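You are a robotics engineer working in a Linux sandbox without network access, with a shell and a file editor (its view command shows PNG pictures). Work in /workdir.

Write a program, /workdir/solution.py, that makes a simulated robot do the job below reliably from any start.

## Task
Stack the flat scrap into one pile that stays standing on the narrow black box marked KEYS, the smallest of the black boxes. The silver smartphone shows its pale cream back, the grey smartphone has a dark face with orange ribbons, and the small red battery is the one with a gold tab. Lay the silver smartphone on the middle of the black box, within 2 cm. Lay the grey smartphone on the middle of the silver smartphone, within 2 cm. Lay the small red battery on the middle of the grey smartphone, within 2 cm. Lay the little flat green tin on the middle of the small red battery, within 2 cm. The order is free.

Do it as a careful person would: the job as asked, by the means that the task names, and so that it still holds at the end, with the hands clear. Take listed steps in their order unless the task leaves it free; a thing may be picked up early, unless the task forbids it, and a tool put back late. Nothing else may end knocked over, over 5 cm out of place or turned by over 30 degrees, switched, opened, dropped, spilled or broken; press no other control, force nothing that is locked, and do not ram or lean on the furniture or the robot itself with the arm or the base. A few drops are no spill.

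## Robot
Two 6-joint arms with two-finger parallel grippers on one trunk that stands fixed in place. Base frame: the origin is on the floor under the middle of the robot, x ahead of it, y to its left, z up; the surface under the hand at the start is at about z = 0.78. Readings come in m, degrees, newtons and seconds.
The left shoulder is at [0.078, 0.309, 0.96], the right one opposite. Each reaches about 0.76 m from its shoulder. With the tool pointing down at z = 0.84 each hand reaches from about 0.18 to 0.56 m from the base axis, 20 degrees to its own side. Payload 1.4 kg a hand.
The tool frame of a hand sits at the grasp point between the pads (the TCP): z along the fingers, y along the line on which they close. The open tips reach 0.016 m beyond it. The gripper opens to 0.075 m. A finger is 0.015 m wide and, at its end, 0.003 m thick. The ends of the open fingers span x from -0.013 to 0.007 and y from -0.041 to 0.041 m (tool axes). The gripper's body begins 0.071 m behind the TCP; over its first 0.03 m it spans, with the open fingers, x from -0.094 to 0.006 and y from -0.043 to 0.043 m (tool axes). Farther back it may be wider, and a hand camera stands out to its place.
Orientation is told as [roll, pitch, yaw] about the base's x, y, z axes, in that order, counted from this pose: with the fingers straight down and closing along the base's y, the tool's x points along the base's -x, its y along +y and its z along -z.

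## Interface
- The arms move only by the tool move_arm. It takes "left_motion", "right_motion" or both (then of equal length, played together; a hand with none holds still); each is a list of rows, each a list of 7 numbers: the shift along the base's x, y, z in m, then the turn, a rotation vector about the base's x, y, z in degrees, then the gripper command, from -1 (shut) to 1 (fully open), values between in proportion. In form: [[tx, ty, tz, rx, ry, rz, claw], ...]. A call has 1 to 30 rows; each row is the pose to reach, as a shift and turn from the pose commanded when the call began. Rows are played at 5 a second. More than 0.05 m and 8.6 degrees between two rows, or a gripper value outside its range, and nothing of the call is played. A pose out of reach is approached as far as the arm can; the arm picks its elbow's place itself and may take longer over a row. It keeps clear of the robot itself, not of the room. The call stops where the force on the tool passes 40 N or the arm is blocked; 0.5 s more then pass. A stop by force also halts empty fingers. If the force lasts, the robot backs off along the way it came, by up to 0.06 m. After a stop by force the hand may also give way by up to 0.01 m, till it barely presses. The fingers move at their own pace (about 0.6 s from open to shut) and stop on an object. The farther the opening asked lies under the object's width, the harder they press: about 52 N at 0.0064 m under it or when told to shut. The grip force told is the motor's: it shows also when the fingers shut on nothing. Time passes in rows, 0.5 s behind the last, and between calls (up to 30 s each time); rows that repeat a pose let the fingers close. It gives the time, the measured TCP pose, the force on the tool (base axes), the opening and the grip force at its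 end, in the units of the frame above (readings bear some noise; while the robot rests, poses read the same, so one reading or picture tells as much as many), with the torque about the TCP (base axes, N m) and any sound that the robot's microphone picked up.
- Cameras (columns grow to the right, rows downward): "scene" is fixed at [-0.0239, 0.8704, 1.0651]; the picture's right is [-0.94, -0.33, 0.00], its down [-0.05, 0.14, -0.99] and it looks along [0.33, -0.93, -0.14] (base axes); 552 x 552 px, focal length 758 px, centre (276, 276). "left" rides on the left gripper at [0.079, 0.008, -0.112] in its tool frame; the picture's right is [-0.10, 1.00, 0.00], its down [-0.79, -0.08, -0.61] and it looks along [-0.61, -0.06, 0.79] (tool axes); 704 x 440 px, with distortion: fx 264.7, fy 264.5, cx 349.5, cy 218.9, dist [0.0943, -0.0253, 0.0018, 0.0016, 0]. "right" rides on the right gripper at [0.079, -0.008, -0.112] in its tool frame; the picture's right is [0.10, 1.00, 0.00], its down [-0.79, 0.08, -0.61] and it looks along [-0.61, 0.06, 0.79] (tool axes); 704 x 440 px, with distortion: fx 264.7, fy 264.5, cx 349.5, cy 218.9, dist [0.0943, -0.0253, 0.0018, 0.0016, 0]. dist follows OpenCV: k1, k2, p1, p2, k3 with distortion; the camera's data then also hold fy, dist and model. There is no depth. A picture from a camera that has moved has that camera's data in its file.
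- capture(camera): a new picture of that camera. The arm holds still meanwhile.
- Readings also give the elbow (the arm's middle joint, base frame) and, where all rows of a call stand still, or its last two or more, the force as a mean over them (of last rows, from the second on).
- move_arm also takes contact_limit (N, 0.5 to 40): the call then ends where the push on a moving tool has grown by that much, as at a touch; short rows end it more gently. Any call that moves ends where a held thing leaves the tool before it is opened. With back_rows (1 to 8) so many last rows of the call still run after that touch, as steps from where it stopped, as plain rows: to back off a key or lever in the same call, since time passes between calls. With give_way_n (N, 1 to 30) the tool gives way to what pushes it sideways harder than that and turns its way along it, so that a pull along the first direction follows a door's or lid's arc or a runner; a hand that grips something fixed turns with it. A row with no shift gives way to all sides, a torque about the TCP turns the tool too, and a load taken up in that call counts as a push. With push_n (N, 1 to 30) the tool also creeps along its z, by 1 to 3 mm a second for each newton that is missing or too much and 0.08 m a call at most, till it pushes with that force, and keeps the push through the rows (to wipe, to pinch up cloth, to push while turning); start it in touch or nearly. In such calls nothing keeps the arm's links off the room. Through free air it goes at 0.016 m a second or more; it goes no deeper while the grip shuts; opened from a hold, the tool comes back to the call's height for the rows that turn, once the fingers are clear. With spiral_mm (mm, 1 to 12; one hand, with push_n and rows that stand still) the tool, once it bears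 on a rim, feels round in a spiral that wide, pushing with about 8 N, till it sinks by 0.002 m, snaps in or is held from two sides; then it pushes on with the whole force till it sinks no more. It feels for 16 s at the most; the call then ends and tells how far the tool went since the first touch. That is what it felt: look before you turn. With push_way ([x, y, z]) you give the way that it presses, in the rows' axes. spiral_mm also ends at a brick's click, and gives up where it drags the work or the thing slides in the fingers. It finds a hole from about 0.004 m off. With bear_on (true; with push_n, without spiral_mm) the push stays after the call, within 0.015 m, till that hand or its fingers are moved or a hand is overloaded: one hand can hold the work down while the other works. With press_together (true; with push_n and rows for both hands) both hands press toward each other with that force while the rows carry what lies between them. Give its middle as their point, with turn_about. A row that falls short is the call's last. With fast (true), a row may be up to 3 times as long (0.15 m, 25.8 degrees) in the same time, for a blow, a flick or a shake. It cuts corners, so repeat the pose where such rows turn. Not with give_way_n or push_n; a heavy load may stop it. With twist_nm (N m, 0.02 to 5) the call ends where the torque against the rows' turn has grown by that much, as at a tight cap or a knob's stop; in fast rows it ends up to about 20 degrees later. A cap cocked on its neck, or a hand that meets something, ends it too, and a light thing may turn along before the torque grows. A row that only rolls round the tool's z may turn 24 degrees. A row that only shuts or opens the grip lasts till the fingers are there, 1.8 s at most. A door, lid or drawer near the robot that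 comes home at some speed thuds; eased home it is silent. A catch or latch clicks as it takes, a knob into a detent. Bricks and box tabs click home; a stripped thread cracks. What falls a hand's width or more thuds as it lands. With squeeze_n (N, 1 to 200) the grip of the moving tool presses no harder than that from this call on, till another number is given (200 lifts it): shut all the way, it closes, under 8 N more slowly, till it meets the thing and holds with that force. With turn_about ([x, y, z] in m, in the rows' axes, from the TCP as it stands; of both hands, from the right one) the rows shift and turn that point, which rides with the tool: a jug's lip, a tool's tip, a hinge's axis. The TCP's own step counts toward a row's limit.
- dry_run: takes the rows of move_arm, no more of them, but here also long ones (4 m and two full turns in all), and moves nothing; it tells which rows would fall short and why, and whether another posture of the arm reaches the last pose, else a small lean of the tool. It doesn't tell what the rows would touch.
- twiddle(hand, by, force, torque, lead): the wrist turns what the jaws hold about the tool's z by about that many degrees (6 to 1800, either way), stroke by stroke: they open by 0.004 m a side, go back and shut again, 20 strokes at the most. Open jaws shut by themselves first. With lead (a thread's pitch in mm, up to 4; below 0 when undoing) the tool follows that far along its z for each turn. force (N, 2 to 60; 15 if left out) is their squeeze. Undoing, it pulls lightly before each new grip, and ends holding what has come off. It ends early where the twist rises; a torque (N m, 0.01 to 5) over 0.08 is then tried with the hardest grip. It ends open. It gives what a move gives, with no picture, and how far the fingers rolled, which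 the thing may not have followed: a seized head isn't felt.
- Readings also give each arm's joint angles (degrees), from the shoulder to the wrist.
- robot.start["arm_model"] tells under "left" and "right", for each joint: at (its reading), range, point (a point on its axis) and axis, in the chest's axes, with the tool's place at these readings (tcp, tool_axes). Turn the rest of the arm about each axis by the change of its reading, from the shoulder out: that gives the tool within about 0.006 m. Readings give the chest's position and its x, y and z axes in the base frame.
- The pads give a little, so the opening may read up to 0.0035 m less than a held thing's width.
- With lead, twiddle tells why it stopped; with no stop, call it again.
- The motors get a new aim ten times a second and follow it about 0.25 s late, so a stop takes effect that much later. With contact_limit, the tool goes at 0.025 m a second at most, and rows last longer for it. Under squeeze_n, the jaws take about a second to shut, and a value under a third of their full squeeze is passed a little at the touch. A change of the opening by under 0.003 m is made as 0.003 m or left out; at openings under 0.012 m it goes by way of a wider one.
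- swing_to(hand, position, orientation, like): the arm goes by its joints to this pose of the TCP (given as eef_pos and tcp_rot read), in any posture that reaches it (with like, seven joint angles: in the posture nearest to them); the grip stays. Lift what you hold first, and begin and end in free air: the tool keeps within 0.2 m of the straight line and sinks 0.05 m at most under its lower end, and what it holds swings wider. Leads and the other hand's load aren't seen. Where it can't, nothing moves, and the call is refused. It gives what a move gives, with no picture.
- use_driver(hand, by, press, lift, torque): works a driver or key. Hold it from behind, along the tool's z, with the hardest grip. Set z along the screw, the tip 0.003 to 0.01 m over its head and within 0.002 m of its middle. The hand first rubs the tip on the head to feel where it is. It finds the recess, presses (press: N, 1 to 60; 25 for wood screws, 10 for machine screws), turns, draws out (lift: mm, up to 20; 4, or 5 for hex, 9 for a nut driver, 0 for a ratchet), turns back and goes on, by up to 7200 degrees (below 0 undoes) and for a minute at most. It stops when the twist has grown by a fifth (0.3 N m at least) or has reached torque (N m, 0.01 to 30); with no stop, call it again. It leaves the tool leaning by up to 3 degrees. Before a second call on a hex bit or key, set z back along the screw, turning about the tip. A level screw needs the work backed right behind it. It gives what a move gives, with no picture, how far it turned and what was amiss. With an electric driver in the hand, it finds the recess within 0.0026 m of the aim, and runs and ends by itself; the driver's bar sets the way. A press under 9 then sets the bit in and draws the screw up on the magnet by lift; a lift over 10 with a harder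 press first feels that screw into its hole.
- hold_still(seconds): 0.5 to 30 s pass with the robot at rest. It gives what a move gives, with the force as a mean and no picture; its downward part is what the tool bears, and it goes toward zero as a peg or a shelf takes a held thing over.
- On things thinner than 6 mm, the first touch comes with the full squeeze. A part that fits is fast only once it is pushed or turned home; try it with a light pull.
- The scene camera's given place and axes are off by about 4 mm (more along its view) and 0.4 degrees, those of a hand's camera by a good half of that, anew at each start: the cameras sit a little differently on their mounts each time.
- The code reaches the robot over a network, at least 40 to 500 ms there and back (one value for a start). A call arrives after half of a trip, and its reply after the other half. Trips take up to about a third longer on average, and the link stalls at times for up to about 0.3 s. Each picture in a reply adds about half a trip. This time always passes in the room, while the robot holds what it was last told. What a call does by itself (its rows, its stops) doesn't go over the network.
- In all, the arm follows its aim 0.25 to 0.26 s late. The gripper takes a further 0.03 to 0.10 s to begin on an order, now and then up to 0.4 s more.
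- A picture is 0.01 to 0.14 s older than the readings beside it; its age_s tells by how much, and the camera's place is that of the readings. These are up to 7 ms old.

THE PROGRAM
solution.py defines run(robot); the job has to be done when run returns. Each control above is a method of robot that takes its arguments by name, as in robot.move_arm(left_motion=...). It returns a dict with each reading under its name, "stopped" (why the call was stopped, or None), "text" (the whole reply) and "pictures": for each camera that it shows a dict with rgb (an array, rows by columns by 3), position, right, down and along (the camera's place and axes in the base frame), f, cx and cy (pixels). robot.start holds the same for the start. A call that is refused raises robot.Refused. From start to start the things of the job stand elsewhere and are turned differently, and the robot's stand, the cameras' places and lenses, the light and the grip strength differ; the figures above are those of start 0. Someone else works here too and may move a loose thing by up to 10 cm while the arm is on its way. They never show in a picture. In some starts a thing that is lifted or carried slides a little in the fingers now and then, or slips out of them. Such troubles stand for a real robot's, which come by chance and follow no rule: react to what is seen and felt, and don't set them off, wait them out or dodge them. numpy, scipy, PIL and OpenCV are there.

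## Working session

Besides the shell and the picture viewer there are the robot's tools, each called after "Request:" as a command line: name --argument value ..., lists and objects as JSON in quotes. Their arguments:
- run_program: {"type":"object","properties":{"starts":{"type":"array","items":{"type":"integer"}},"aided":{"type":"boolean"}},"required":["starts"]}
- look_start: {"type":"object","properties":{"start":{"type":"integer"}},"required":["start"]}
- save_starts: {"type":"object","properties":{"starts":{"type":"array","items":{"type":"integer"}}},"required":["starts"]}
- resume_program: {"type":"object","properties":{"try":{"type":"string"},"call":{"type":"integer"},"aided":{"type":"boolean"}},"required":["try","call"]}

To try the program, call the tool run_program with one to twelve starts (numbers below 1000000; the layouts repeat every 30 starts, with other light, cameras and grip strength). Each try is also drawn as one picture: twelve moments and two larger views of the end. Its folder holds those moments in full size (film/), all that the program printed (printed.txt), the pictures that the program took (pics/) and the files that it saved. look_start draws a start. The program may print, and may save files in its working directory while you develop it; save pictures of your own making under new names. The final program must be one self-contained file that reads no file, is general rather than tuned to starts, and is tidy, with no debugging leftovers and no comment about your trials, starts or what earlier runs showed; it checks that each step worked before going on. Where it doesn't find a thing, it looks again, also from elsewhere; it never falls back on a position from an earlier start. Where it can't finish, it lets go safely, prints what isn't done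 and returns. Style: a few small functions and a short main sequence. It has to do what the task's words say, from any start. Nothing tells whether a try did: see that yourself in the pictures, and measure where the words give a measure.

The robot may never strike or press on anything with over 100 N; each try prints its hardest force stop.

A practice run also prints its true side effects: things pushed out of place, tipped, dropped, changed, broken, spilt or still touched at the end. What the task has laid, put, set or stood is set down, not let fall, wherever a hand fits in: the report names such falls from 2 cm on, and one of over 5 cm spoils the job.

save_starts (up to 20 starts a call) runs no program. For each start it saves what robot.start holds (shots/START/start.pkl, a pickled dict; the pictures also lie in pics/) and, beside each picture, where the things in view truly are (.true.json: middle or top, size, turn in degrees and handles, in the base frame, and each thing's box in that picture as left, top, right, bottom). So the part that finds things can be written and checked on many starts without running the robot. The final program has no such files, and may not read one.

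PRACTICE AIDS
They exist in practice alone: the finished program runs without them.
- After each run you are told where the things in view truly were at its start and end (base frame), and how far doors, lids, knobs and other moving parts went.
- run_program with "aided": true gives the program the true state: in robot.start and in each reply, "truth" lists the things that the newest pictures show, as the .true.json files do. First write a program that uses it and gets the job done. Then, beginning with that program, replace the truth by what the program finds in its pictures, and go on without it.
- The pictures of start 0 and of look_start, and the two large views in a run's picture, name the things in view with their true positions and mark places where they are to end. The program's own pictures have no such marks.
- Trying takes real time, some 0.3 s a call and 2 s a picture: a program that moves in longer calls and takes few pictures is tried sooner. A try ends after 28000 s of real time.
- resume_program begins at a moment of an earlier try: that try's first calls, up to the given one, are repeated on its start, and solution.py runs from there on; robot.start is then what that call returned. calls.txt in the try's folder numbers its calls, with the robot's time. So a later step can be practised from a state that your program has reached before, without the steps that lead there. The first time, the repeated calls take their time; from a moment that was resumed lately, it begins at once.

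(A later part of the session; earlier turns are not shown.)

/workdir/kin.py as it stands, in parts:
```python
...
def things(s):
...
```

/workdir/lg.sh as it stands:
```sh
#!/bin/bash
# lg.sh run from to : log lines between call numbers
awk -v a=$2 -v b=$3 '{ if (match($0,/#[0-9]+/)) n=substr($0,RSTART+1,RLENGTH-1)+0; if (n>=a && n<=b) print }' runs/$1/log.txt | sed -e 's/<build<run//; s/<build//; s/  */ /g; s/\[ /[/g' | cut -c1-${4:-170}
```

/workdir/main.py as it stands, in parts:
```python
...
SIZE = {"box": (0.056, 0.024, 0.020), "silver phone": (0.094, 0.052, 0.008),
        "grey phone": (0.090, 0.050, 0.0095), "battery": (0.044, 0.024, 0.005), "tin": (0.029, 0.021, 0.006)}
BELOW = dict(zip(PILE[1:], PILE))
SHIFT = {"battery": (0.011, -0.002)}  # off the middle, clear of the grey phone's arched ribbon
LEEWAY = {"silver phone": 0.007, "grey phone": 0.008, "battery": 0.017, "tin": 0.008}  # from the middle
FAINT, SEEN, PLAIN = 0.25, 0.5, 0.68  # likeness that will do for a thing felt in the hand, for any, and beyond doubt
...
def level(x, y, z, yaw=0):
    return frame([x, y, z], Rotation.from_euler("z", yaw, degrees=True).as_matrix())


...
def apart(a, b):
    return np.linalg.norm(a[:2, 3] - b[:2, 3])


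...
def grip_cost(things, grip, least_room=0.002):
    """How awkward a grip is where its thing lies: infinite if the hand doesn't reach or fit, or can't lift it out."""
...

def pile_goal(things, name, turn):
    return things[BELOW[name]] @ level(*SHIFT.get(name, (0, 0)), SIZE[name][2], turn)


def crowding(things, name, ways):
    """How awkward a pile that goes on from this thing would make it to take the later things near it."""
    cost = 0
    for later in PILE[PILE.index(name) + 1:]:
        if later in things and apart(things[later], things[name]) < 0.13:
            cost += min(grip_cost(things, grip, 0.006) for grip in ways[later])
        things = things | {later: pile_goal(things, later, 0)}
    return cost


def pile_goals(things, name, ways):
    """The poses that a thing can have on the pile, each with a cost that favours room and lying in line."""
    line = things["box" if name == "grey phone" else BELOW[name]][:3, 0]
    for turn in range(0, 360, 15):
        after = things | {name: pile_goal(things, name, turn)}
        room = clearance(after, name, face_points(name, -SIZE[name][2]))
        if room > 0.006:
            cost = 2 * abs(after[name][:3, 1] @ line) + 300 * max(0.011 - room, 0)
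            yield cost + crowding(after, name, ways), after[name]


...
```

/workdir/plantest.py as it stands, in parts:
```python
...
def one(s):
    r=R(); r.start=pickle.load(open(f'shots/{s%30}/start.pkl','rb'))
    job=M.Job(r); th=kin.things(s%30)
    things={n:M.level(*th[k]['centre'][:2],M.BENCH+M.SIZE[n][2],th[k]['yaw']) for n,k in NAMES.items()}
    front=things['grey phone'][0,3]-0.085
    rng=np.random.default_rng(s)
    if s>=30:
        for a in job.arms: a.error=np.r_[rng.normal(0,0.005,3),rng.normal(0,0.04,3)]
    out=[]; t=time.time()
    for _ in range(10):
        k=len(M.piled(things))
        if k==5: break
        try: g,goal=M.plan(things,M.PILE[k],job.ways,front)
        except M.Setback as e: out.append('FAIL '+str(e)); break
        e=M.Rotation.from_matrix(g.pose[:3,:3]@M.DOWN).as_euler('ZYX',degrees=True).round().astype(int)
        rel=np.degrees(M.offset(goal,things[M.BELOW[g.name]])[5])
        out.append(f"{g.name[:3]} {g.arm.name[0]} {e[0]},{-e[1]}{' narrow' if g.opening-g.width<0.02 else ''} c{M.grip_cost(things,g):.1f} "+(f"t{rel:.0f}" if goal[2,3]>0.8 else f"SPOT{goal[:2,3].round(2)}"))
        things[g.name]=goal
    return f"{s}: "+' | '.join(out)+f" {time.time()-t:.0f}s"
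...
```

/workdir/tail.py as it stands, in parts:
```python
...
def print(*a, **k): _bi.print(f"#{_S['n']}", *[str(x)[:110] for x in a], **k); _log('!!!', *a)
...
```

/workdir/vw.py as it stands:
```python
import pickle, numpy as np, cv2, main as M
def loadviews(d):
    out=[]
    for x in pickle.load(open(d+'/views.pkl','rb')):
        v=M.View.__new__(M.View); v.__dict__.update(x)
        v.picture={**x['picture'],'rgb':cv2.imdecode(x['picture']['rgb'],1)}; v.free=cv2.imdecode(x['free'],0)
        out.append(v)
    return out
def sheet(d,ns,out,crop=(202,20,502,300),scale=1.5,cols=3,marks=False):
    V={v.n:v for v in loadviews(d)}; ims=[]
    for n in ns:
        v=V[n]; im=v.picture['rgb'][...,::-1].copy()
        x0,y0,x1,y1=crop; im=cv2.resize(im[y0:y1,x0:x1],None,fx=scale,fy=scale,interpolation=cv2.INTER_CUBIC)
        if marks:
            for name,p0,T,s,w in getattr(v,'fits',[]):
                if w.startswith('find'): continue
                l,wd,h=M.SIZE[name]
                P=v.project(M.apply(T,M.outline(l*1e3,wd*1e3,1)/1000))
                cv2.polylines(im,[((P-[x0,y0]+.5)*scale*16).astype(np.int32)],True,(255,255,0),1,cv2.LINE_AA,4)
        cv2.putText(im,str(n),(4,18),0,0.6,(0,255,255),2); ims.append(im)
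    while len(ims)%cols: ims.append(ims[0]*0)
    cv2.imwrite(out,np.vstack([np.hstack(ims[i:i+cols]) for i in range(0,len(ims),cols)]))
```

```bash
cd /workdir && export OMP_NUM_THREADS=1 OPENBLAS_NUM_THREADS=1 && python plantest.py 0 30 > plan_old.txt; python - <<'E'
s=open('main.py').read()
def rep(a,b):
    global s
    assert s.count(a)==1,(s.count(a),a)
    s=s.replace(a,b)
rep('''SHIFT = {"battery": (0.011, -0.002)}  # off the middle, clear of the grey phone's arched ribbon
''','''SHIFTS = {"battery": (0.007, 0.011)}  # off the middle, away from the grey phone's arched ribbon
''')
rep('''def pile_goal(things, name, turn):
    return things[BELOW[name]] @ level(*SHIFT.get(name, (0, 0)), SIZE[name][2], turn)
''','''def pile_goal(things, name, shift=0, turn=0):
    return things[BELOW[name]] @ level(shift, -0.2 * shift, SIZE[name][2], turn)
''')
rep("pile_goal(things, later, 0)}","pile_goal(things, later)}")
rep('''with a cost that favours room and lying in line."""''','''with a cost that favours the middle, room and lying in line."""''')
rep('''    for turn in range(0, 360, 15):
        after = things | {name: pile_goal(things, name, turn)}
''','''    for shift, turn in itertools.product(SHIFTS.get(name, [0]), range(0, 360, 15)):
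        after = things | {name: pile_goal(things, name, shift, turn)}
''')
rep("cost = 2 * abs(after[name][:3, 1] @ line) + 300","cost = 400 * shift + 2 * abs(after[name][:3, 1] @ line) + 300")
open('main.py','w').write(s)
t=open('plantest.py').read()
t=t.replace('''f"t{rel:.0f}" if''','''f"t{rel:.0f} d{M.apart(goal,things[M.BELOW[g.name]])*1e3:.0f} C{M.grip_cost(things|{g.name:goal},g):.1f}" if''')
open('plantest.py','w').write(t)
E
awk 'length>120' main.py; python plantest.py 0 30 > plan_new.txt; paste -d'\n' <(sed 's/:.*| bat/: bat/' plan_old.txt) <(sed 's/:.*| bat/: bat/' plan_new.txt)
```

```text
0: bat r 90,10 c1.0 t60 | tin r 0,0 c0.0 t90 1s
0: bat r 90,10 c1.0 t60 d7 C1.0 | tin r -90,10 c1.2 t180 d0 C1.0 1s
1: bat l 90,30 c2.0 t60 | tin r -90,0 c1.8 t-15 1s
1: bat l 90,30 c2.0 t60 d7 C2.0 | tin r -90,0 c1.8 t-15 d0 C1.1 0s
2: bat l 90,20 c2.4 t60 | tin r 90,0 c1.3 t180 1s
2: bat l 90,20 c2.4 t60 d7 C1.5 | tin r 90,0 c1.3 t180 d0 C0.5 1s
3: bat r 90,10 c1.0 t60 | tin r 90,0 c0.5 t0 2s
3: bat r 90,10 c1.0 t60 d7 C1.0 | tin r 90,0 c0.5 t0 d0 C0.5 2s
4: bat r 90,20 c1.5 t60 | tin r -90,0 c1.0 t180 2s
4: bat r 90,20 c1.5 t60 d7 C1.5 | tin r -90,0 c1.0 t180 d0 C0.5 2s
5: bat r 90,20 c2.2 t60 | tin r 180,0 c0.0 t90 2s
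5: bat r 90,20 c2.2 t60 d7 C1.7 | tin r -90,10 c1.0 t180 d0 C1.7 2s
6: bat l 90,20 c1.5 t60 | tin r 0,10 c0.5 t105 2s
6: bat l 90,20 c1.5 t60 d7 C1.6 | tin r 0,10 c0.5 t105 d0 C0.5 2s
7: bat r 90,20 c2.4 t60 | tin r 90,30 c4.2 t0 2s
7: bat r 90,20 c2.4 t60 d7 C1.5 | tin r 90,30 c4.2 t0 d0 C2.0 2s
8: bat l 90,30 c2.0 t60 | tin r -90,0 c0.9 t180 2s
8: bat l 90,30 c2.0 t60 d7 C2.0 | tin r -90,0 c0.9 t180 d0 C0.5 2s
9: bat l 90,10 c1.1 t60 | tin r 90,10 c1.0 t0 1s
9: bat l 90,10 c1.1 t60 d7 C1.0 | tin r 90,10 c1.0 t0 d0 C1.0 1s
10: bat l 90,0 c0.5 t60 | tin r 90,0 c0.6 t0 1s
10: bat l 90,0 c0.5 t-120 d7 C1.2 | tin r 90,0 c0.6 t180 d0 C0.5 1s
11: bat l 90,20 c1.5 t60 | tin r 90,20 c1.5 t180 1s
11: bat l 90,20 c1.5 t60 d7 C1.5 | tin r 90,20 c1.5 t180 d0 C1.5 1s
12: bat r 90,30 c2.0 t-120 | tin r -90,10 c1.6 t180 2s
12: bat r 90,30 c2.0 t-120 d7 C2.0 | tin r -90,10 c1.6 t180 d0 C1.0 2s
13: bat l 90,0 c2.9 t60 | tin l 0,30 c2.5 t105 2s
13: bat l 90,0 c2.9 t75 d7 C1.4 | tin l 0,30 c2.5 t90 d0 C1.5 2s
14: bat l 90,20 c1.5 t-120 | tin r 90,0 c0.5 t180 1s
14: bat l 90,20 c1.5 t-120 d7 C1.5 | tin r 90,0 c0.5 t180 d0 C0.5 1s
15: bat l 90,0 c0.5 t60 | tin r -90,0 c0.5 t180 2s
15: bat l 90,0 c0.5 t60 d7 C0.5 | tin r -90,0 c0.5 t180 d0 C0.5 2s
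16: bat l 90,10 c1.1 t60 | tin l 0,30 c1.5 t105 2s
16: bat l 90,10 c1.1 t60 d7 C1.0 | tin l 0,30 c1.5 t105 d0 C1.5 2s
17: bat l 90,10 c1.0 t60 | tin r 0,20 c1.6 t105 2s
17: bat l 90,10 c1.0 t60 d7 C1.6 | tin r 0,20 c1.6 t105 d0 C1.0 2s
18: bat l 90,20 c1.7 t60 | tin r 90,10 c1.1 t0 1s
18: bat l 90,20 c1.7 t60 d7 C1.6 | tin r 90,10 c1.1 t0 d0 C1.0 1s
19: bat l 90,0 c0.5 t60 | tin r -90,0 c0.5 t180 1s
19: bat l 90,0 c0.5 t60 d7 C0.5 | tin r -90,0 c0.5 t180 d0 C0.5 0s
20: bat r 90,0 c2.0 t60 | tin r -90,0 c0.5 t180 2s
20: bat r 90,0 c2.0 t60 d7 C0.5 | tin r -90,0 c0.5 t180 d0 C0.5 2s
21: bat r 90,0 c0.5 t60 | tin r 90,0 c0.5 t0 2s
21: bat r 90,0 c0.5 t60 d7 C0.5 | tin r 90,0 c0.5 t0 d0 C0.5 2s
22: bat l 90,0 narrow c3.3 t-120 | tin r 90,10 c1.1 t180 4s
22: bat l 90,0 narrow c3.3 t-120 d7 C2.0 | tin r 90,10 c1.1 t180 d0 C1.0 4s
23: bat l 90,10 c1.3 t60 | tin l -90,0 c0.7 t0 3s
23: bat l 90,10 c1.3 t60 d7 C1.0 | tin l -90,0 c0.7 t0 d0 C0.5 3s
24: bat l 90,0 c0.6 t60 | tin r 90,0 c0.5 t0 1s
24: bat l 90,0 c0.6 t60 d7 C0.5 | tin r 90,0 c0.5 t0 d0 C0.5 1s
25: bat l 90,20 c1.5 t-120 | tin r 90,30 c2.3 t180 2s
25: bat l 90,20 c1.5 t-120 d7 C1.5 | tin r 90,30 c2.3 t180 d0 C2.0 2s
26: bat l 90,10 c1.0 t-120 | tin r 90,10 c1.0 t180 1s
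26: bat l 90,0 c1.1 t-120 d7 C0.8 | tin r 90,10 c1.0 t180 d0 C1.0 1s
27: bat r 90,10 c2.5 t60 | tin r 90,0 c0.5 t0 1s
27: bat r 90,10 c2.5 t60 d7 C1.0 | tin r 90,0 c0.5 t0 d0 C0.5 1s
28: bat l 90,0 c0.6 t-90 | tin r -90,10 c1.0 t-15 2s
28: bat l 90,10 c1.0 t60 d7 C1.8 | tin r -90,10 c1.0 t180 d0 C1.0 2s
29: bat l 90,10 c1.0 t60 | tin r -90,0 c1.1 t180 2s
29: bat l 90,10 c1.0 t60 d7 C1.0 | tin r -90,0 c1.1 t0 d0 C0.5 2s
```

```bash
cd /workdir && export OMP_NUM_THREADS=1 OPENBLAS_NUM_THREADS=1 && timeout 500 python mc.py 0 90 | tail -5; cp main.py main_v9.py; cat main.py tail.py > solution.py
```

```text
85: sil l 0,10 c0.5  | gre r 180,10 c0.5  | bat l 90,20 c1.5  | [tin moved gap 15] | tin r 90,10 c3.5  2s
86: [silver phone moved gap 11] | bat l 90,0 c1.2 SPOT | sil l 0,0 c0.0  | gre r 180,20 c1.0  | bat r -90,0 c1.4  | tin r 90,10 c1.6  3s
87: gre r 180,0 c2.6 SPOT | sil l 0,30 c1.5  | gre r 180,0 c0.0  | [battery moved gap 17] | bat r 90,0 c3.4  | tin r 90,0 c0.5  1s
88: sil l 0,0 c0.6  | [grey phone moved gap 12] | gre r 180,10 c0.5  | bat l 90,20 c1.5  | tin r -90,10 c1.0  1s
89: sil l 0,0 c0.0  | [grey phone moved gap 18] | gre r 180,0 c0.0  | bat l 90,10 c1.0  | tin r -90,0 c0.8  2s
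```

Request:
run_program --starts '[121,122,125,132,142,148]'

```text
start 121: the program ran to its end; ended at 447 s after 319 calls; force stops 0; side effects: none; picture: runs/022_start121/film.png
truly, at the start (base frame, m): old smartphone middle [0.48, 0.202, 0.784], turned -90.0 degrees; spares box middle [0.462, -0.022, 0.79], turned -178.0 degrees; old smartphone middle [0.42, -0.17, 0.783], turned -90.0 degrees; small scrap battery middle [0.587, 0.125, 0.782], turned -90.0 degrees; solder wick tin middle [0.544, -0.195, 0.783], turned -166.0 degrees; phone display middle [0.42, -0.168, 0.795], turned -93.0 degrees; USB cable plug middle [0.718, 0.228, 0.898], turned -92.0 degrees; USB cable plug middle [0.739, 0.23, 0.863], turned -100.0 degrees; masking tape roll middle [0.718, 0.349, 0.928], turned 0.0 degrees; USB cable middle [0.72, 0.232, 1.118]; card reader middle [0.701, 0.318, 0.784], turned -178.0 degrees; USB cable middle [0.739, 0.238, 1.101]; USB cable plug middle [0.76, 0.218, 0.859], turned -90.0 degrees; USB cable middle [0.762, 0.234, 1.096]; iron cord middle [0.652, -0.302, 0.786]
truly, at the end (base frame, m): old smartphone middle [0.469, -0.023, 0.804], turned 2.0 degrees; spares box middle [0.463, -0.022, 0.79], turned -177.0 degrees; old smartphone middle [0.467, -0.022, 0.811], turned -178.0 degrees; small scrap battery middle [0.462, -0.023, 0.82], turned -119.0 degrees; solder wick tin middle [0.46, -0.024, 0.826], turned -103.0 degrees; iron cord middle [0.652, -0.302, 0.786]
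truly, parts that move: station heat knob turns from -120 (shut) to 120 (open) degrees: -120 at the start, -120 to -120 on the way, -120 at the end; station power switch turns from -10 (shut) to 10 (open) degrees: -10 at the start, -10 to -10 on the way, -10 at the end
#319 The pile stands.

start 122: the program ran to its end; ended at 546 s after 361 calls; force stops 0; side effects: none; picture: runs/022_start122/film.png
truly, at the start (base frame, m): old smartphone middle [0.469, 0.078, 0.784], turned -90.0 degrees; spares box middle [0.422, -0.051, 0.79], turned -42.0 degrees; old smartphone middle [0.42, -0.17, 0.783], turned -90.0 degrees; small scrap battery middle [0.565, 0.13, 0.782], turned -90.0 degrees; solder wick tin middle [0.509, -0.191, 0.783], turned -22.0 degrees; phone display middle [0.42, -0.168, 0.795], turned -93.0 degrees; earphone bud middle [0.696, 0.222, 1.078], turned -91.0 degrees; USB cable plug middle [0.718, 0.228, 0.898], turned -92.0 degrees; iron cord middle [0.652, -0.302, 0.786]
truly, at the end (base frame, m): old smartphone middle [0.423, -0.051, 0.804], turned -42.0 degrees; spares box middle [0.422, -0.051, 0.79], turned -42.0 degrees; old smartphone middle [0.422, -0.052, 0.811], turned 134.0 degrees; small scrap battery middle [0.417, -0.049, 0.82], turned -162.0 degrees; solder wick tin middle [0.415, -0.05, 0.826], turned 18.0 degrees; phone display middle [0.423, -0.056, 0.823], turned 134.0 degrees; iron cord middle [0.652, -0.302, 0.786]; soldering iron middle [0.665, -0.574, 0.811], turned 0.0 degrees
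truly, parts that move: station heat knob turns from -120 (shut) to 120 (open) degrees: -120 at the start, -120 to -120 on the way, -120 at the end; station power switch turns from -10 (shut) to 10 (open) degrees: -10 at the start, -10 to -10 on the way, -10 at the end
#119 Setback: the right hand has lost its hold.
#361 The pile stands.

start 125: the program ran to its end; ended at 423 s after 319 calls; force stops 0; side effects: none; picture: runs/022_start125/film.png
truly, at the start (base frame, m): old smartphone middle [0.429, 0.175, 0.784], turned -90.0 degrees; spares box middle [0.495, -0.107, 0.79], turned -35.0 degrees; old smartphone middle [0.37, -0.22, 0.783], turned -90.0 degrees; small scrap battery middle [0.472, 0.021, 0.782], turned -90.0 degrees; solder wick tin middle [0.437, -0.169, 0.783], turned 145.0 degrees; phone display middle [0.37, -0.218, 0.795], turned -93.0 degrees; iron cord middle [0.602, -0.352, 0.786]; masking tape roll middle [0.668, 0.299, 0.928], turned 0.0 degrees; card reader middle [0.651, 0.268, 0.784], turned -178.0 degrees; SIM adapter middle [0.682, -0.327, 0.781], turned 4.0 degrees; station heat knob middle [0.699, -0.336, 0.807], turned to -120.0 degrees (shut -120.0, open 120.0)
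truly, at the end (base frame, m): old smartphone middle [0.497, -0.109, 0.804], turned -35.0 degrees; spares box middle [0.496, -0.108, 0.79], turned -35.0 degrees; old smartphone middle [0.497, -0.107, 0.811], turned -53.0 degrees; small scrap battery middle [0.499, -0.114, 0.82], turned 10.0 degrees; solder wick tin middle [0.501, -0.113, 0.826], turned -170.0 degrees; iron cord middle [0.602, -0.352, 0.786]; phone display middle [0.495, -0.106, 0.823], turned -53.0 degrees; iron rest middle [0.615, -0.615, 0.8], turned -90.0 degrees; card reader middle [0.651, 0.268, 0.784], turned -178.0 degrees
truly, parts that move: station heat knob turns from -120 (shut) to 120 (open) degrees: -120 at the start, -120 to -120 on the way, -120 at the end; station power switch turns from -10 (shut) to 10 (open) degrees: -10 at the start, -10 to -10 on the way, -10 at the end
#319 The pile stands.

start 132: the program ran to its end; ended at 1216 s after 729 calls; force stops 0; side effects: none; picture: runs/022_start132/film.png
truly, at the start (base frame, m): old smartphone middle [0.413, 0.11, 0.784], turned -90.0 degrees; spares box middle [0.449, -0.151, 0.79], turned -162.0 degrees; old smartphone middle [0.37, -0.22, 0.783], turned -90.0 degrees; small scrap battery middle [0.53, -0.02, 0.782], turned -90.0 degrees; solder wick tin middle [0.536, -0.205, 0.783], turned 155.0 degrees; phone display middle [0.37, -0.218, 0.795], turned -93.0 degrees; masking tape roll middle [0.668, 0.299, 0.928], turned 0.0 degrees; iron cord middle [0.602, -0.352, 0.786]; card reader middle [0.651, 0.268, 0.784], turned -178.0 degrees; earphone bud middle [0.646, 0.172, 1.078], turned -91.0 degrees
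truly, at the end (base frame, m): old smartphone middle [0.452, -0.149, 0.804], turned -166.0 degrees; spares box middle [0.45, -0.151, 0.79], turned -163.0 degrees; old smartphone middle [0.432, -0.224, 0.783], turned -31.0 degrees; small scrap battery middle [0.53, -0.02, 0.782], turned -90.0 degrees; solder wick tin middle [0.536, -0.205, 0.783], turned 155.0 degrees; phone display middle [0.42, -0.25, 0.795], turned -17.0 degrees; iron cord middle [0.602, -0.352, 0.786]; masking tape roll middle [0.668, 0.299, 0.928], turned 0.0 degrees; soldering iron middle [0.615, -0.624, 0.811], turned 0.0 degrees; iron rest middle [0.615, -0.615, 0.8], turned -90.0 degrees; card reader middle [0.651, 0.268, 0.784], turned -178.0 degrees; earphone bud middle [0.646, 0.172, 1.078], turned -91.0 degrees
truly, parts that move: station heat knob turns from -120 (shut) to 120 (open) degrees: -120 at the start, -120 to -120 on the way, -120 at the end; station power switch turns from -10 (shut) to 10 (open) degrees: -10 at the start, -10 to -10 on the way, -10 at the end
#119 Setback: the right hand has lost its hold.
#164 Setback: something is in the fingers' way.
#204 Setback: something is in the fingers' way.
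#243 Setback: something is in the fingers' way.
#280 Setback: something is in the fingers' way.
#321 Setback: something is in the fingers' way.
#359 Setback: something is in the fingers' way.
#401 Setback: something is in the fingers' way.
#441 Setback: something is in the fingers' way.
#480 Setback: something is in the fingers' way.
#516 Setback: something is in the fingers' way.
#559 Setback: something is in the fingers' way.
#598 Setback: something is in the fingers' way.
#639 Setback: something is in the fingers' way.
#684 Setback: something is in the fingers' way.
#725 Setback: something is in the fingers' way.
#729
  Not done: the pile is unchecked or lacks these things:
  grey phone
  battery
  tin

start 142: the program ran to its end; ended at 445 s after 323 calls; force stops 0; side effects: none; picture: runs/022_start142/film.png
truly, at the start (base frame, m): old smartphone middle [0.483, 0.174, 0.784], turned -90.0 degrees; spares box middle [0.353, -0.055, 0.79], turned 61.0 degrees; old smartphone middle [0.37, -0.17, 0.783], turned -90.0 degrees; small scrap battery middle [0.351, 0.039, 0.782], turned -90.0 degrees; solder wick tin middle [0.466, -0.061, 0.783], turned -82.0 degrees; phone display middle [0.37, -0.168, 0.795], turned -93.0 degrees; charging socket middle [0.595, 0.226, 0.781], turned -40.0 degrees; USB cable plug middle [0.668, 0.228, 0.898], turned -92.0 degrees; USB cable plug middle [0.689, 0.23, 0.863], turned -100.0 degrees; USB cable middle [0.67, 0.232, 1.118]; masking tape roll middle [0.668, 0.349, 0.928], turned 0.0 degrees; flux syringe middle [0.678, 0.242, 0.789], turned -155.0 degrees; USB cable middle [0.689, 0.238, 1.101]; card reader middle [0.651, 0.318, 0.784], turned -178.0 degrees; USB cable middle [0.712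, 0.234, 1.096]; USB cable plug middle [0.731, 0.274, 0.848], turned -92.0 degrees
truly, at the end (base frame, m): old smartphone middle [0.354, -0.059, 0.804], turned -118.0 degrees; spares box middle [0.353, -0.055, 0.79], turned 61.0 degrees; old smartphone middle [0.355, -0.058, 0.811], turned -121.0 degrees; small scrap battery middle [0.346, -0.067, 0.82], turned 121.0 degrees; solder wick tin middle [0.346, -0.065, 0.826], turned -61.0 degrees; iron cord middle [0.602, -0.302, 0.786]; soldering iron middle [0.615, -0.574, 0.811], turned 0.0 degrees; phone display middle [0.355, -0.058, 0.823], turned -122.0 degrees; iron rest middle [0.615, -0.565, 0.8], turned -90.0 degrees; card reader middle [0.651, 0.318, 0.784], turned -178.0 degrees
truly, parts that move: station heat knob turns from -120 (shut) to 120 (open) degrees: -120 at the start, -120 to -120 on the way, -120 at the end; station power switch turns from -10 (shut) to 10 (open) degrees: -10 at the start, -10 to -10 on the way, -10 at the end
#323 The pile stands.

start 148: the program ran to its end; ended at 542 s after 305 calls; force stops 0; side effects: none; picture: runs/022_start148/film.png
truly, at the start (base frame, m): old smartphone middle [0.511, 0.197, 0.784], turned -90.0 degrees; spares box middle [0.422, -0.018, 0.79], turned -143.0 degrees; old smartphone middle [0.42, -0.17, 0.783], turned -90.0 degrees; small scrap battery middle [0.442, 0.103, 0.782], turned -90.0 degrees; solder wick tin middle [0.482, -0.21, 0.783], turned 54.0 degrees; phone display middle [0.42, -0.168, 0.795], turned -93.0 degrees
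truly, at the end (base frame, m): old smartphone middle [0.423, -0.019, 0.804], turned -142.0 degrees; spares box middle [0.424, -0.018, 0.79], turned -144.0 degrees; old smartphone middle [0.42, -0.019, 0.811], turned -143.0 degrees; small scrap battery middle [0.412, -0.023, 0.82], turned -82.0 degrees; solder wick tin middle [0.412, -0.022, 0.826], turned 98.0 degrees; iron cord middle [0.652, -0.302, 0.786]
truly, parts that move: station heat knob turns from -120 (shut) to 120 (open) degrees: -120 at the start, -120 to -120 on the way, -120 at the end; station power switch turns from -10 (shut) to 10 (open) degrees: -10 at the start, -10 to -10 on the way, -10 at the end
#305 The pile stands.
```

```bash
cd /workdir && export OMP_NUM_THREADS=1 OPENBLAS_NUM_THREADS=1 && ./lg.sh 022_start132 110 166 150 | grep -v "settle<pick\|survey n\|park n\|guess" ; python - <<'E'
import vw
V=vw.loadviews('runs/022_start132'); ns=[v.n for v in V if 110<=v.n<=200]; print(ns)
vw.sheet('runs/022_start132',ns[:1]+ns[2:4]+ns[7:10],'viz/s132.png',crop=(152,0,552,300),scale=1.2)
E
./lg.sh 022_start122 114 122 150;  ./lg.sh 022_start142 150 230 150 | grep "PLAN\|FIT\|guess\|place"
```

```text
 #110 t162.8 r set_opening<pick n6 ask[0. 0. 0.] got[-0.7 0.6 0. ] rot[0. 0.1 0.1] z0.0 F[-1.1, -0.7, 3.0] o0.0492 g59.2
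LOOK #111 specks 217 change[0.1 -0.5 0.2 -0.1 -0.1 -0.1] err[-2.9 -8.3 -3.3 -2.5 3.2 -3.8] tipz 0.2
 FIT pick grey phone s=0.84 own[-1.1 -1.5 0. 0. 0. 1.7] at[362.9 -224.3 789.5 -89.1 0. 0. ]
CORRECT right [-0.8 0. 0. ] -> [0.9 -5.2 138.3]
 #112 t164.3 r lift<pick n2 ask[0. 0. 4.] got[-0.2 0.1 0.3] rot[0. 0. 0.] z0.5 F[-0.1, -0.7, 0.4] o0.0492 g59.1
 #113 t165.2 r lift<pick n2 ask[0.2 -0.1 4. ] got[-0.5 -0.6 0.4] rot[0. 0.1 -0. ] z0.9 F[1.6, -0.2, -2.5] o0.0492 g58.7
 #114 t166.2 r lift<pick n2 ask[0.7 0.5 4. ] got[-4.6 -0.7 0.8] rot[-0.3 1.3 -0.1] z1.7 F[-0.4, -0.3, -3.5] o0.0492 g58.9
 #115 t167.2 r lift<pick n2 ask[5.3 1.2 4. ] got[5.1 0.6 4.8] rot[-0.2 0.2 0. ] z6.5 F[1.5, -1.3, -2.4] o0.0492 g58.7
 #116 t168.2 r lift<pick n2 ask[0.2 0.6 4. ] got[-0.1 0.2 2.4] rot[-0.1 0.1 0. ] z8.9 F[1.1, -0.9, -4.1] o0.0492 g58.8
LOOK #117 specks 246 change[-0. 0. -0.9 -0.2 0.1 0. ] err[-3.8 -8.3 -4.2 -2.7 3.4 -3.8] tipz 8.0
 #118 t171.2 r move<travel<carry n6 ask[0. 0. 43.5] got[0.8 -0.4 43.5] rot[-0. 0.1 -0.1] z51.5 F[0.4, -0.5, -4.0] o0.0492 g58.9
 #119 t174.9 r move<travel<carry n25 ask[131.2 -1.8 -0. ] got[86.3 -1.8 9.8] rot[1.6 3.9 -40.7] z61.9 F[0.3, 0.2, -0.3] o0.0 g40.9 clock: 174.9
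left_eef_pos: [0.276, 0.4213, 0.9811]
left_tcp_rot: [-0.1, 0.0, -0.3]
left_wrist_force: [0.1, -0.5, -0.2]
left_ft_torque: [0.0, -0.01, 0.01]
left_opening: 0.0751
left_gripper_force: 0.2
left_joint angles: [-25.0, 3.2, 0.0, 101.1, 75.7, 89.9, -25.3]
left_elbow: [0.091, 0.3149, 1.224]
right_eef_pos: [0.4534, -0.2211, 0.8615]
right_tcp_rot: [4.9, 2.0, -22.1]
right_wrist_force: [0.3, 0.2,
!!! Setback: the right hand has lost its hold.
SURVEY 19064 front 0.269
 FIT locate<find_all<survey grey phone s=0.73 own[0.4 1.6 0.1 11.4 -2.3 5.3] at[417.4 -254.6 789.6 -15.1 -2.8 11.3]
 FIT find_all<survey<run box s=0.05 own[-2.8 0.3 0. 0. 0. 0.3] at[445.4 -155.1 800. -163.2 0. 0. ]
FOUND box [442.6 -155.5 800. -163.4 0. 0. ]
FOUND silver phone [445.9 -153.1 808. -165.9 0. 0. ]
FOUND grey phone [417.4 -254.6 789.6 -15.1 -2.8 11.3]
FOUND battery [524.6 -26.2 785. -90.6 0. 0. ]
FOUND tin [529.4 -210.2 786. 155.3 0. 0. ]
PLAN grey phone right [0. 0. 0.] open 0.072 strain [-1.7 -1.6 -4. -5.4] [-0.2 -0.4 -5.6 -6.1] to [445.9 -153.1 817.5 14.1 0. 0. ] cpu 0.4
 #145 t226.7 r move<travel<pick n14 ask[137. 169.8 -112. ] got[135.8 167.1 -110.2] rot[-0.7 -2. 0.1] z76.6 F[-4.2, -0.4, -0.5] o0.0722 g0.1
LOOK #147 specks 1614 change[-8.8 9.3 1.3 2.6 3.5 -0.2] err[-6.9 -4.9 -2.1 -2.1 4.4 -3.7] tipz 78.4
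LOOK #152 specks 1036 change[-1. 1.8 -0.7 0.2 -0. 0. ] err[-7.8 -3.1 -2.8 -1.9 4.4 -3.7] tipz 33.1
LOOK #157 specks 654 change[0.3 0.7 0.8 0. -0.1 0.1] err[-7.5 -2.4 -2. -1.9 4.3 -3.6] tipz 14.6
 #158 t245.3 r lower<straddle<pick n2 ask[0.3 -0.3 -5.8] got[2.2 0. -2.3] rot[0. -0.2 0.2] z12.3 F[-1.0, 0.1, 1.8] o0.0722 g0.1
 #159 t246.3 r lower<straddle<pick n2 ask[-1.9 -0.3 -4.9] got[-0.2 -0.5 -4.6] rot[-0.1 -0.4 0.2] z7.6 F[-0.6, 0.4, 1.5] o0.0722 g0.0
 #160 t247.3 r lower<straddle<pick n2 ask[-1.7 0.2 -3. ] got[-0.1 0.2 -0.4] rot[-0.1 -0.4 0.2] z7.2 F[-0.1, 0.3, 3.1] o0.0718 g0.1
 #161 t248.2 r lower<straddle<pick n2 ask[0. 0. -2.9] got[-0.1 0. -0.2] rot[0. 0. 0.] z7.0 F[-0.4, -0.3, 4.2] o0.0718 g0.1
 #162 t249.2 r lower<straddle<pick n2 ask[0. 0. -2.8] got[0. 0.1 -0.2] rot[0. 0. 0.] z6.8 F[-0.7, -0.5, 5.9] o0.0718 g0.1
 #163 t250.2 r lower<straddle<pick n2 ask[0. 0. -2.7] got[0. 0.2 -0.3] rot[0. 0. 0.] z6.5 F[-1.0, -0.4, 8.1] o0.0718 g0.0
 #164 t251.2 r lower<straddle<pick n2 ask[0. 0. 11.5] got[-0.1 -0.3 1. ] rot[0. 0.1 -0. ] z7.5 F[-2.5, 0.5, 2.0] o0.0718 g0.1
!!! Setback: something is in the fingers' way.
[111, 117, 125, 128, 131, 136, 139, 142, 147, 152, 157, 169, 172, 175, 180, 183, 186, 191, 196, 199]
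 #114 t186.2 r lift<pick n2 ask[0.3 0.2 4. ] got[-0.6 -0.1 0.2] rot[-0. 0.2 0. ] z0.1 F[3.2, 2.7, -3.2] o0.0492 g54.4
 #115 t187.2 r lift<pick n2 ask[0.9 0.3 4. ] got[-3.2 -1.2 1.3] rot[-0.3 0.9 -0. ] z1.5 F[1.7, 1.2, -2.7] o0.0492 g54.2
 #116 t188.3 r lift<pick n2 ask[4.1 1.5 4. ] got[2.7 2.2 4.5] rot[0.2 0.2 0.1] z5.9 F[-1.9, -1.0, -2.5] o0.0492 g53.7
 #117 t189.4 r lift<pick n2 ask[1.4 -0.7 4. ] got[0.7 -0.5 2.3] rot[0.1 0.4 -0.1] z8.2 F[-0.3, -0.4, -3.6] o0.0492 g54.2
LOOK #118 specks 204 change[-0.2 0.2 -0.4 0.1 -0. 0.1] err[2.8 7.4 -0.8 1.6 -2.2 1.6] tipz 7.9
 guess grey phone s=0.78 at[422.8 -169.7 797.7 -87.2 0.2 -0.4]
 #119 t192.2 r move<travel<carry n6 ask[0. 0. 43.1] got[3.3 1.7 43.1] rot[0.3 -0.6 -0.1] z50.9 F[-0.5, -0.2, 0.5] o0.0 g39.1 clock: 192.2
left_eef_pos: [0.2702, 0.4143, 0.989]
left_tcp_rot: [-3.1, -1.5, 1.1]
left_wrist_force: [0.0, -0.1, 0.1]
left_ft_torque: [-0.03, -0.02, -0.01]
left_opening: 0.0651
left_gripper_force: 0.0
left_joint angles: [-26.4, 1.5, 0.0, 100.8, 77.7, 86.5, -25.4]
left_elbow: [0.084, 0.3119, 1.224]
right_eef_pos: [0.4234, -0.1736, 0.8478]
right_tcp_rot: [2.2, 1.1, 88.8]
right_wrist_force: [-0.5, -0
!!! Setback: the right hand has lost its hold.
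 #121 t195.6 r move<travel<survey n7 ask[0. 0. 49.1] got[-2. -1.2 42.4] rot[-0.4 1. 0.1] z93.4 F[-0.8, 0.5, -3.0] o0.0041 g0.1
 #122 t196.6 r move<travel<survey n2 ask[2. 1.2 6.7] got[2.8 2. 7.3] rot[0.1 -0.2 -0.2] z100.6 F[3.6, 0.2, -0.8] o0.0041 g0.1
 #150 t220.1 r lift<let_go<place n2 ask[0.1 0.4 1.2] got[-0.1 -0.1 0.5] rot[-0.1 0.2 -0.1] z31.5 F[0.1, -0.8, 0.5] o0.0493 g59.0
 #151 t221.1 r lift<let_go<place n2 ask[0.2 0.5 1.2] got[-0.4 0. 0.1] rot[-0.1 0.2 0.1] z31.6 F[-1.5, -2.2, -0.4] o0.0493 g58.8
 #152 t222.1 r lift<let_go<place n2 ask[0.6 0.5 1.2] got[0.1 0.3 0.8] rot[-0.1 0.2 0.2] z32.4 F[-3.1, -2.7, -2.0] o0.0493 g58.8
 #153 t224.1 r set_opening<let_go<place n6 ask[0. 0. 0.] got[0.8 0.3 -0.4] rot[0.1 -0.2 -0.1] z32.0 F[0.3, -0.3, 0.5] o0.0633 g0.0
 #154 t225.1 r lift<let_go<place n2 ask[0. 0. 4.] got[-1.4 -1.1 0.7] rot[-0.3 0.4 -0. ] z32.8 F[0.1, -0.2, -1.1] o0.0633 g0.0
 #155 t226.1 r lift<let_go<place n2 ask[1.4 1.1 4. ] got[1.1 0.3 2.4] rot[-0.2 0.3 -0.1] z35.2 F[-0.5, 0.1, -1.5] o0.0633 g0.0
 #156 t227.1 r lift<let_go<place n2 ask[0.3 0.8 4. ] got[1.8 2.2 4.6] rot[0.4 -0.3 0.2] z39.7 F[3.0, 3.2, -0.5] o0.0633 g0.0
 #157 t228.1 r lift<let_go<place n2 ask[-1.5 -1.4 4. ] got[-2.7 -2.2 2.4] rot[-0.1 0.2 0.1] z42.1 F[1.7, 0.1, -1.9] o0.0633 g0.0
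 guess grey phone s=0.82 at[354.9 -59.9 817.5 -117. 0. 0. ]
PLAN battery left [90. 0. 0.] open 0.066 strain [-0.9 -1.1 -4.8 -3.8] [-0.1 -0.4 -5.7 -0.2] to [350.4 -65.5 822.5 123. 0. 0. ] cpu 0.5
 guess battery s=0.89 at[348.8 38. 785. -88.9 0. 0. ]
 guess battery s=0.88 at[348.8 38. 785. -88.7 0. 0. ]
 guess battery s=0.89 at[348.7 38. 785. -88.7 0. 0. ]
 FIT pick battery s=0.88 own[-0.5 0.2 0. 0. 0. 0. ] at[348.9 38.5 785. -88.7 0. 0. ]
 guess battery s=0.86 at[349.5 38.3 795. -88.6 -0.1 0.3]
 guess battery s=0.83 at[318.8 14. 852.7 122.7 -2.7 2.8]
 guess grey phone s=0.83 at[354.4 -61.1 817.5 -117.3 0. 0. ]
 #201 t291.7 l move<settle<place n5 ask[0.3 2.7 -28.6] got[2.4 0.7 -24.2] rot[-0.4 -0.6 0.1] z62.4 F[1.1, 0.6, 2.6] o0.0427 g59.0
 #202 t292.7 l move<settle<place n2 ask[-2.1 2. -4.4] got[-2.1 1.8 -5.5] rot[0.4 -0.1 -0. ] z56.9 F[0.1, -1.1, 1.5] o0.0427 g58.5
 guess battery s=0.78 at[353.7 -65. 839.8 122.8 -0.3 -0.5]
 #204 t294.3 l move<settle<place n2 ask[-3.7 -1.6 -4.3] got[-2.2 -0.1 -5.5] rot[0.3 0. -0.1] z49.7 F[1.7, -1.7, 0.9] o0.0427 g58.9
 #205 t295.3 l move<settle<place n2 ask[-1.5 -1.5 1.2] got[-2. 0. -2.8] rot[0.2 0.4 -0. ] z46.9 F[1.3, -1.6, 0.2] o0.0427 g58.9
 #206 t296.3 l move<settle<place n2 ask[0.5 -1.5 4. ] got[-0.7 0.2 0.5] rot[0.3 0.4 -0. ] z47.4 F[1.5, 0.8, -1.3] o0.0427 g58.7
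 #207 t297.3 l move<settle<place n2 ask[1.2 -1.7 3.5] got[-0.6 -1.6 1.7] rot[0.3 0. 0.3] z49.2 F[-0.2, 2.6, -0.5] o0.0427 g59.3
 guess battery s=0.78 at[348.2 -66.6 833.4 123.3 -0.3 -0.2]
 #209 t298.8 l lower<place n2 ask[1.7 -0. -4.3] got[3. -3.1 0.3] rot[-0.4 -0.4 0.3] z49.1 F[1.1, -1.7, 0.5] o0.0427 g59.0
 #210 t299.8 l lower<place n2 ask[0. 0. -4.5] got[0.2 -1. -1.8] rot[-0.3 -0.3 -0. ] z47.3 F[0.5, -1.8, 0.5] o0.0427 g59.5
 #211 t300.8 l lower<place n2 ask[-1.5 4.1 -3.7] got[-1.8 3.2 -4.1] rot[-0.2 0. -0.1] z43.2 F[1.2, -1.0, 1.6] o0.0427 g58.3
 #212 t301.8 l lower<place n2 ask[0.3 0.9 -2.1] got[-0.3 0.6 -2.1] rot[-0.1 0.1 -0.1] z41.1 F[-0.2, 0.4, 2.2] o0.0427 g58.8
 #213 t302.8 l lower<place n2 ask[0. 0. -2.] got[0.5 -0.4 0.1] rot[-0.1 -0.1 -0. ] z41.2 F[-0.2, -0.9, 1.3] o0.0427 g59.7
 #214 t303.8 l lower<place n2 ask[0. 0. -2.] got[-0.1 -0.1 -0.8] rot[-0.1 -0.1 -0. ] z40.4 F[1.0, -0.4, 1.9] o0.0427 g58.9
 #215 t304.8 l lower<place n2 ask[0. 0. -2.] got[0. 0.4 -1.8] rot[0. 0. 0.] z38.6 F[1.0, -0.4, 1.8] o0.0427 g59.2
 #216 t305.8 l lower<place n2 ask[0. 0. -2.] got[-0.3 -0.1 -0.8] rot[-0.1 -0.1 -0. ] z37.8 F[-0.5, 0.4, 2.0] o0.0427 g59.0
 #217 t306.8 l lower<place n2 ask[0. 0. -2.] got[0. -0.1 -0.2] rot[0. 0. 0.] z37.6 F[-0.5, -1.6, 2.4] o0.0427 g58.5
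 #218 t307.8 l lower<place n2 ask[0. 0. -2.] got[0.3 0.1 -0.2] rot[0. 0. 0.] z37.4 F[0.3, -0.9, 3.9] o0.0427 g58.7
 #219 t308.9 l lower<place n2 ask[0. 0. 4.] got[-0.1 -0.1 0.3] rot[0.1 -0.1 -0. ] z37.7 F[-1.4, 0.0, 2.1] o0.0427 g58.9
 #220 t309.9 l lift<let_go<place n2 ask[0. 0. 1.2] got[0.3 0.3 0. ] rot[0. 0. 0.] z37.7 F[-1.4, 1.8, 1.7] o0.0427 g59.1
 #221 t310.9 l lift<let_go<place n2 ask[-0.3 -0.3 1.2] got[-0.1 0. 0.1] rot[0. 0. 0.] z37.8 F[-1.5, 1.9, 1.8] o0.0427 g58.8
 #222 t311.9 l lift<let_go<place n2 ask[-0.2 -0.3 1.2] got[-0.3 -0.2 0.1] rot[0. 0. 0.] z37.9 F[-0.7, 1.5, 1.0] o0.0427 g58.6
 #223 t312.9 l lift<let_go<place n2 ask[0.1 -0.1 1.2] got[-0.4 1. 0.7] rot[0.3 0.2 0. ] z38.6 F[-1.8, 4.3, -0.8] o0.0427 g59.2
 #224 t314.9 l set_opening<let_go<place n6 ask[0. 0. 0.] got[-0.4 0.2 -0.3] rot[0.1 0.1 -0.1] z38.3 F[-2.6, 4.5, 0.6] o0.0567 g0.1
 #225 t315.9 l lift<let_go<place n2 ask[0. 0. 4.] got[0.8 -0.6 3.9] rot[0. -0. 0.1] z42.2 F[-2.5, 3.0, -0.1] o0.0567 g0.1
 #226 t316.9 l lift<let_go<place n2 ask[-0.8 0.6 4. ] got[-1.3 1.2 0.3] rot[0.3 0.3 0. ] z42.5 F[-0.7, 1.1, -0.1] o0.0567 g0.1
 #227 t317.9 l lift<let_go<place n2 ask[0.5 -0.6 4. ] got[-0.1 0.2 1.6] rot[0.4 0.4 0. ] z44.1 F[1.5, -2.9, -0.4] o0.0567 g0.1
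 #228 t318.9 l lift<let_go<place n2 ask[0.6 -0.8 4. ] got[0.7 -0.6 1. ] rot[0.4 -0. -0. ] z45.1 F[3.6, -4.9, -0.4] o0.0567 g0.0
 #229 t319.9 l lift<let_go<place n2 ask[-0.1 -0.2 4. ] got[0. 0.9 2.1] rot[0.3 0.1 -0. ] z47.2 F[0.3, -1.5, -0.7] o0.0567 g0.0
```

View /workdir/viz/s132.png

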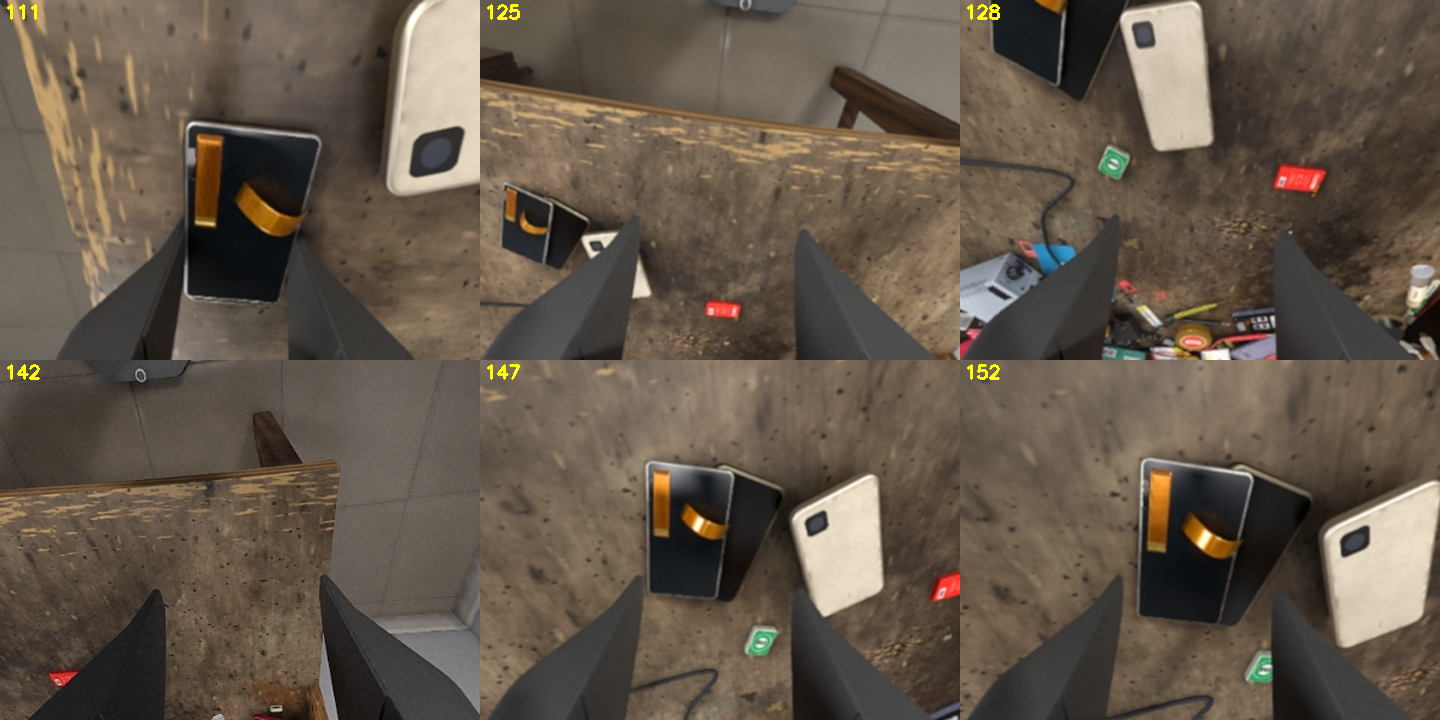

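```bash
cd /workdir && export OMP_NUM_THREADS=1 OPENBLAS_NUM_THREADS=1 && python - <<'E'
import vw
V=vw.loadviews('runs/018_start93'); print([v.n for v in V if v.n>240][:70])
V=vw.loadviews('runs/020_start67'); print([v.n for v in V if v.n>210][:30])
vw.sheet('runs/020_start67',[222,228,249,286,305,313],'viz/s67.png',crop=(102,0,602,300),scale=1.0)
E
grep -n "FOUND grey\|^!!!" runs/018_start93/log.txt | head -40 | cut -c1-110
```

```text
[241, 249, 253, 267, 299, 302, 305, 310, 313, 316, 321, 324, 327, 337, 352, 355, 358, 363, 366, 369, 375, 380, 383, 394, 401, 405, 410, 412, 426, 465, 468, 471, 476, 479, 482, 487, 490, 492, 505, 508, 511, 516, 519, 522, 527, 532, 537, 552, 555, 558, 563, 566, 569, 575, 578, 580, 591, 594, 597, 602, 605, 608, 613, 618, 621, 632, 635, 638, 643, 646]
[218, 222, 228, 231, 249, 283, 286, 289, 294, 297, 300, 305, 308, 313, 327, 330, 333, 338, 341, 344, 350, 355, 358, 370, 373, 376, 381, 384, 387, 392]
30:FOUND grey phone [ 313.9 -216.8  789.5  -90.2    0.     0. ]
34:!!! via bench: grey phone
236:!!! Setback: the right hand has lost its hold.
259:FOUND grey phone [319.2 -93.9 790.5 144.   -1.    0.5]
336:!!! Setback: the grey phone doesn't come to rest at the right height.
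389:FOUND grey phone [304.8   1.6 787.1 134.6  -1.    9. ]
426:!!! Setback: the fingers missed the grey phone.
444:FOUND grey phone [301.2  -3.1 788.1 139.2  -1.7   8.9]
505:!!! Setback: the grey phone doesn't come to rest at the right height.
561:FOUND grey phone [300.1  -1.8 783.3   1.2   0.5   0.6]
584:!!! Setback: something is in the fingers' way.
603:FOUND grey phone [300.1  -1.8 783.3   1.2   0.5   0.6]
633:!!! Setback: something is in the fingers' way.
652:FOUND grey phone [300.1  -1.8 783.3   1.    0.5   0.6]
674:!!! Setback: something is in the fingers' way.
693:FOUND grey phone [300.3  -1.8 783.3   1.2   0.5   0.6]
717:!!! Setback: something is in the fingers' way.
736:FOUND grey phone [300.1  -1.8 783.3   1.2   0.5   0.6]
761:!!! Setback: something is in the fingers' way.
781:FOUND grey phone [300.1  -1.8 783.3   1.2   0.5   0.6]
803:!!! Setback: something is in the fingers' way.
823:FOUND grey phone [300.1  -1.8 783.3   1.    0.5   0.6]
850:!!! Setback: something is in the fingers' way.
870:FOUND grey phone [300.3  -1.8 783.3   1.2   0.5   0.6]
894:!!! Setback: something is in the fingers' way.
913:FOUND grey phone [300.1  -1.8 783.3   1.2   0.5   0.6]
935:!!! Setback: something is in the fingers' way.
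954:FOUND grey phone [300.1  -1.8 783.3   1.2   0.5   0.6]
977:!!! Setback: something is in the fingers' way.
996:FOUND grey phone [300.1  -1.8 783.3   1.    0.5   0.6]
1018:!!! Setback: something is in the fingers' way.
1036:FOUND grey phone [300.2  -1.8 783.3   1.2   0.5   0.6]
1063:!!! Setback: something is in the fingers' way.
1067:!!! Not done: the pile is unchecked or lacks these things: grey phone battery tin
```

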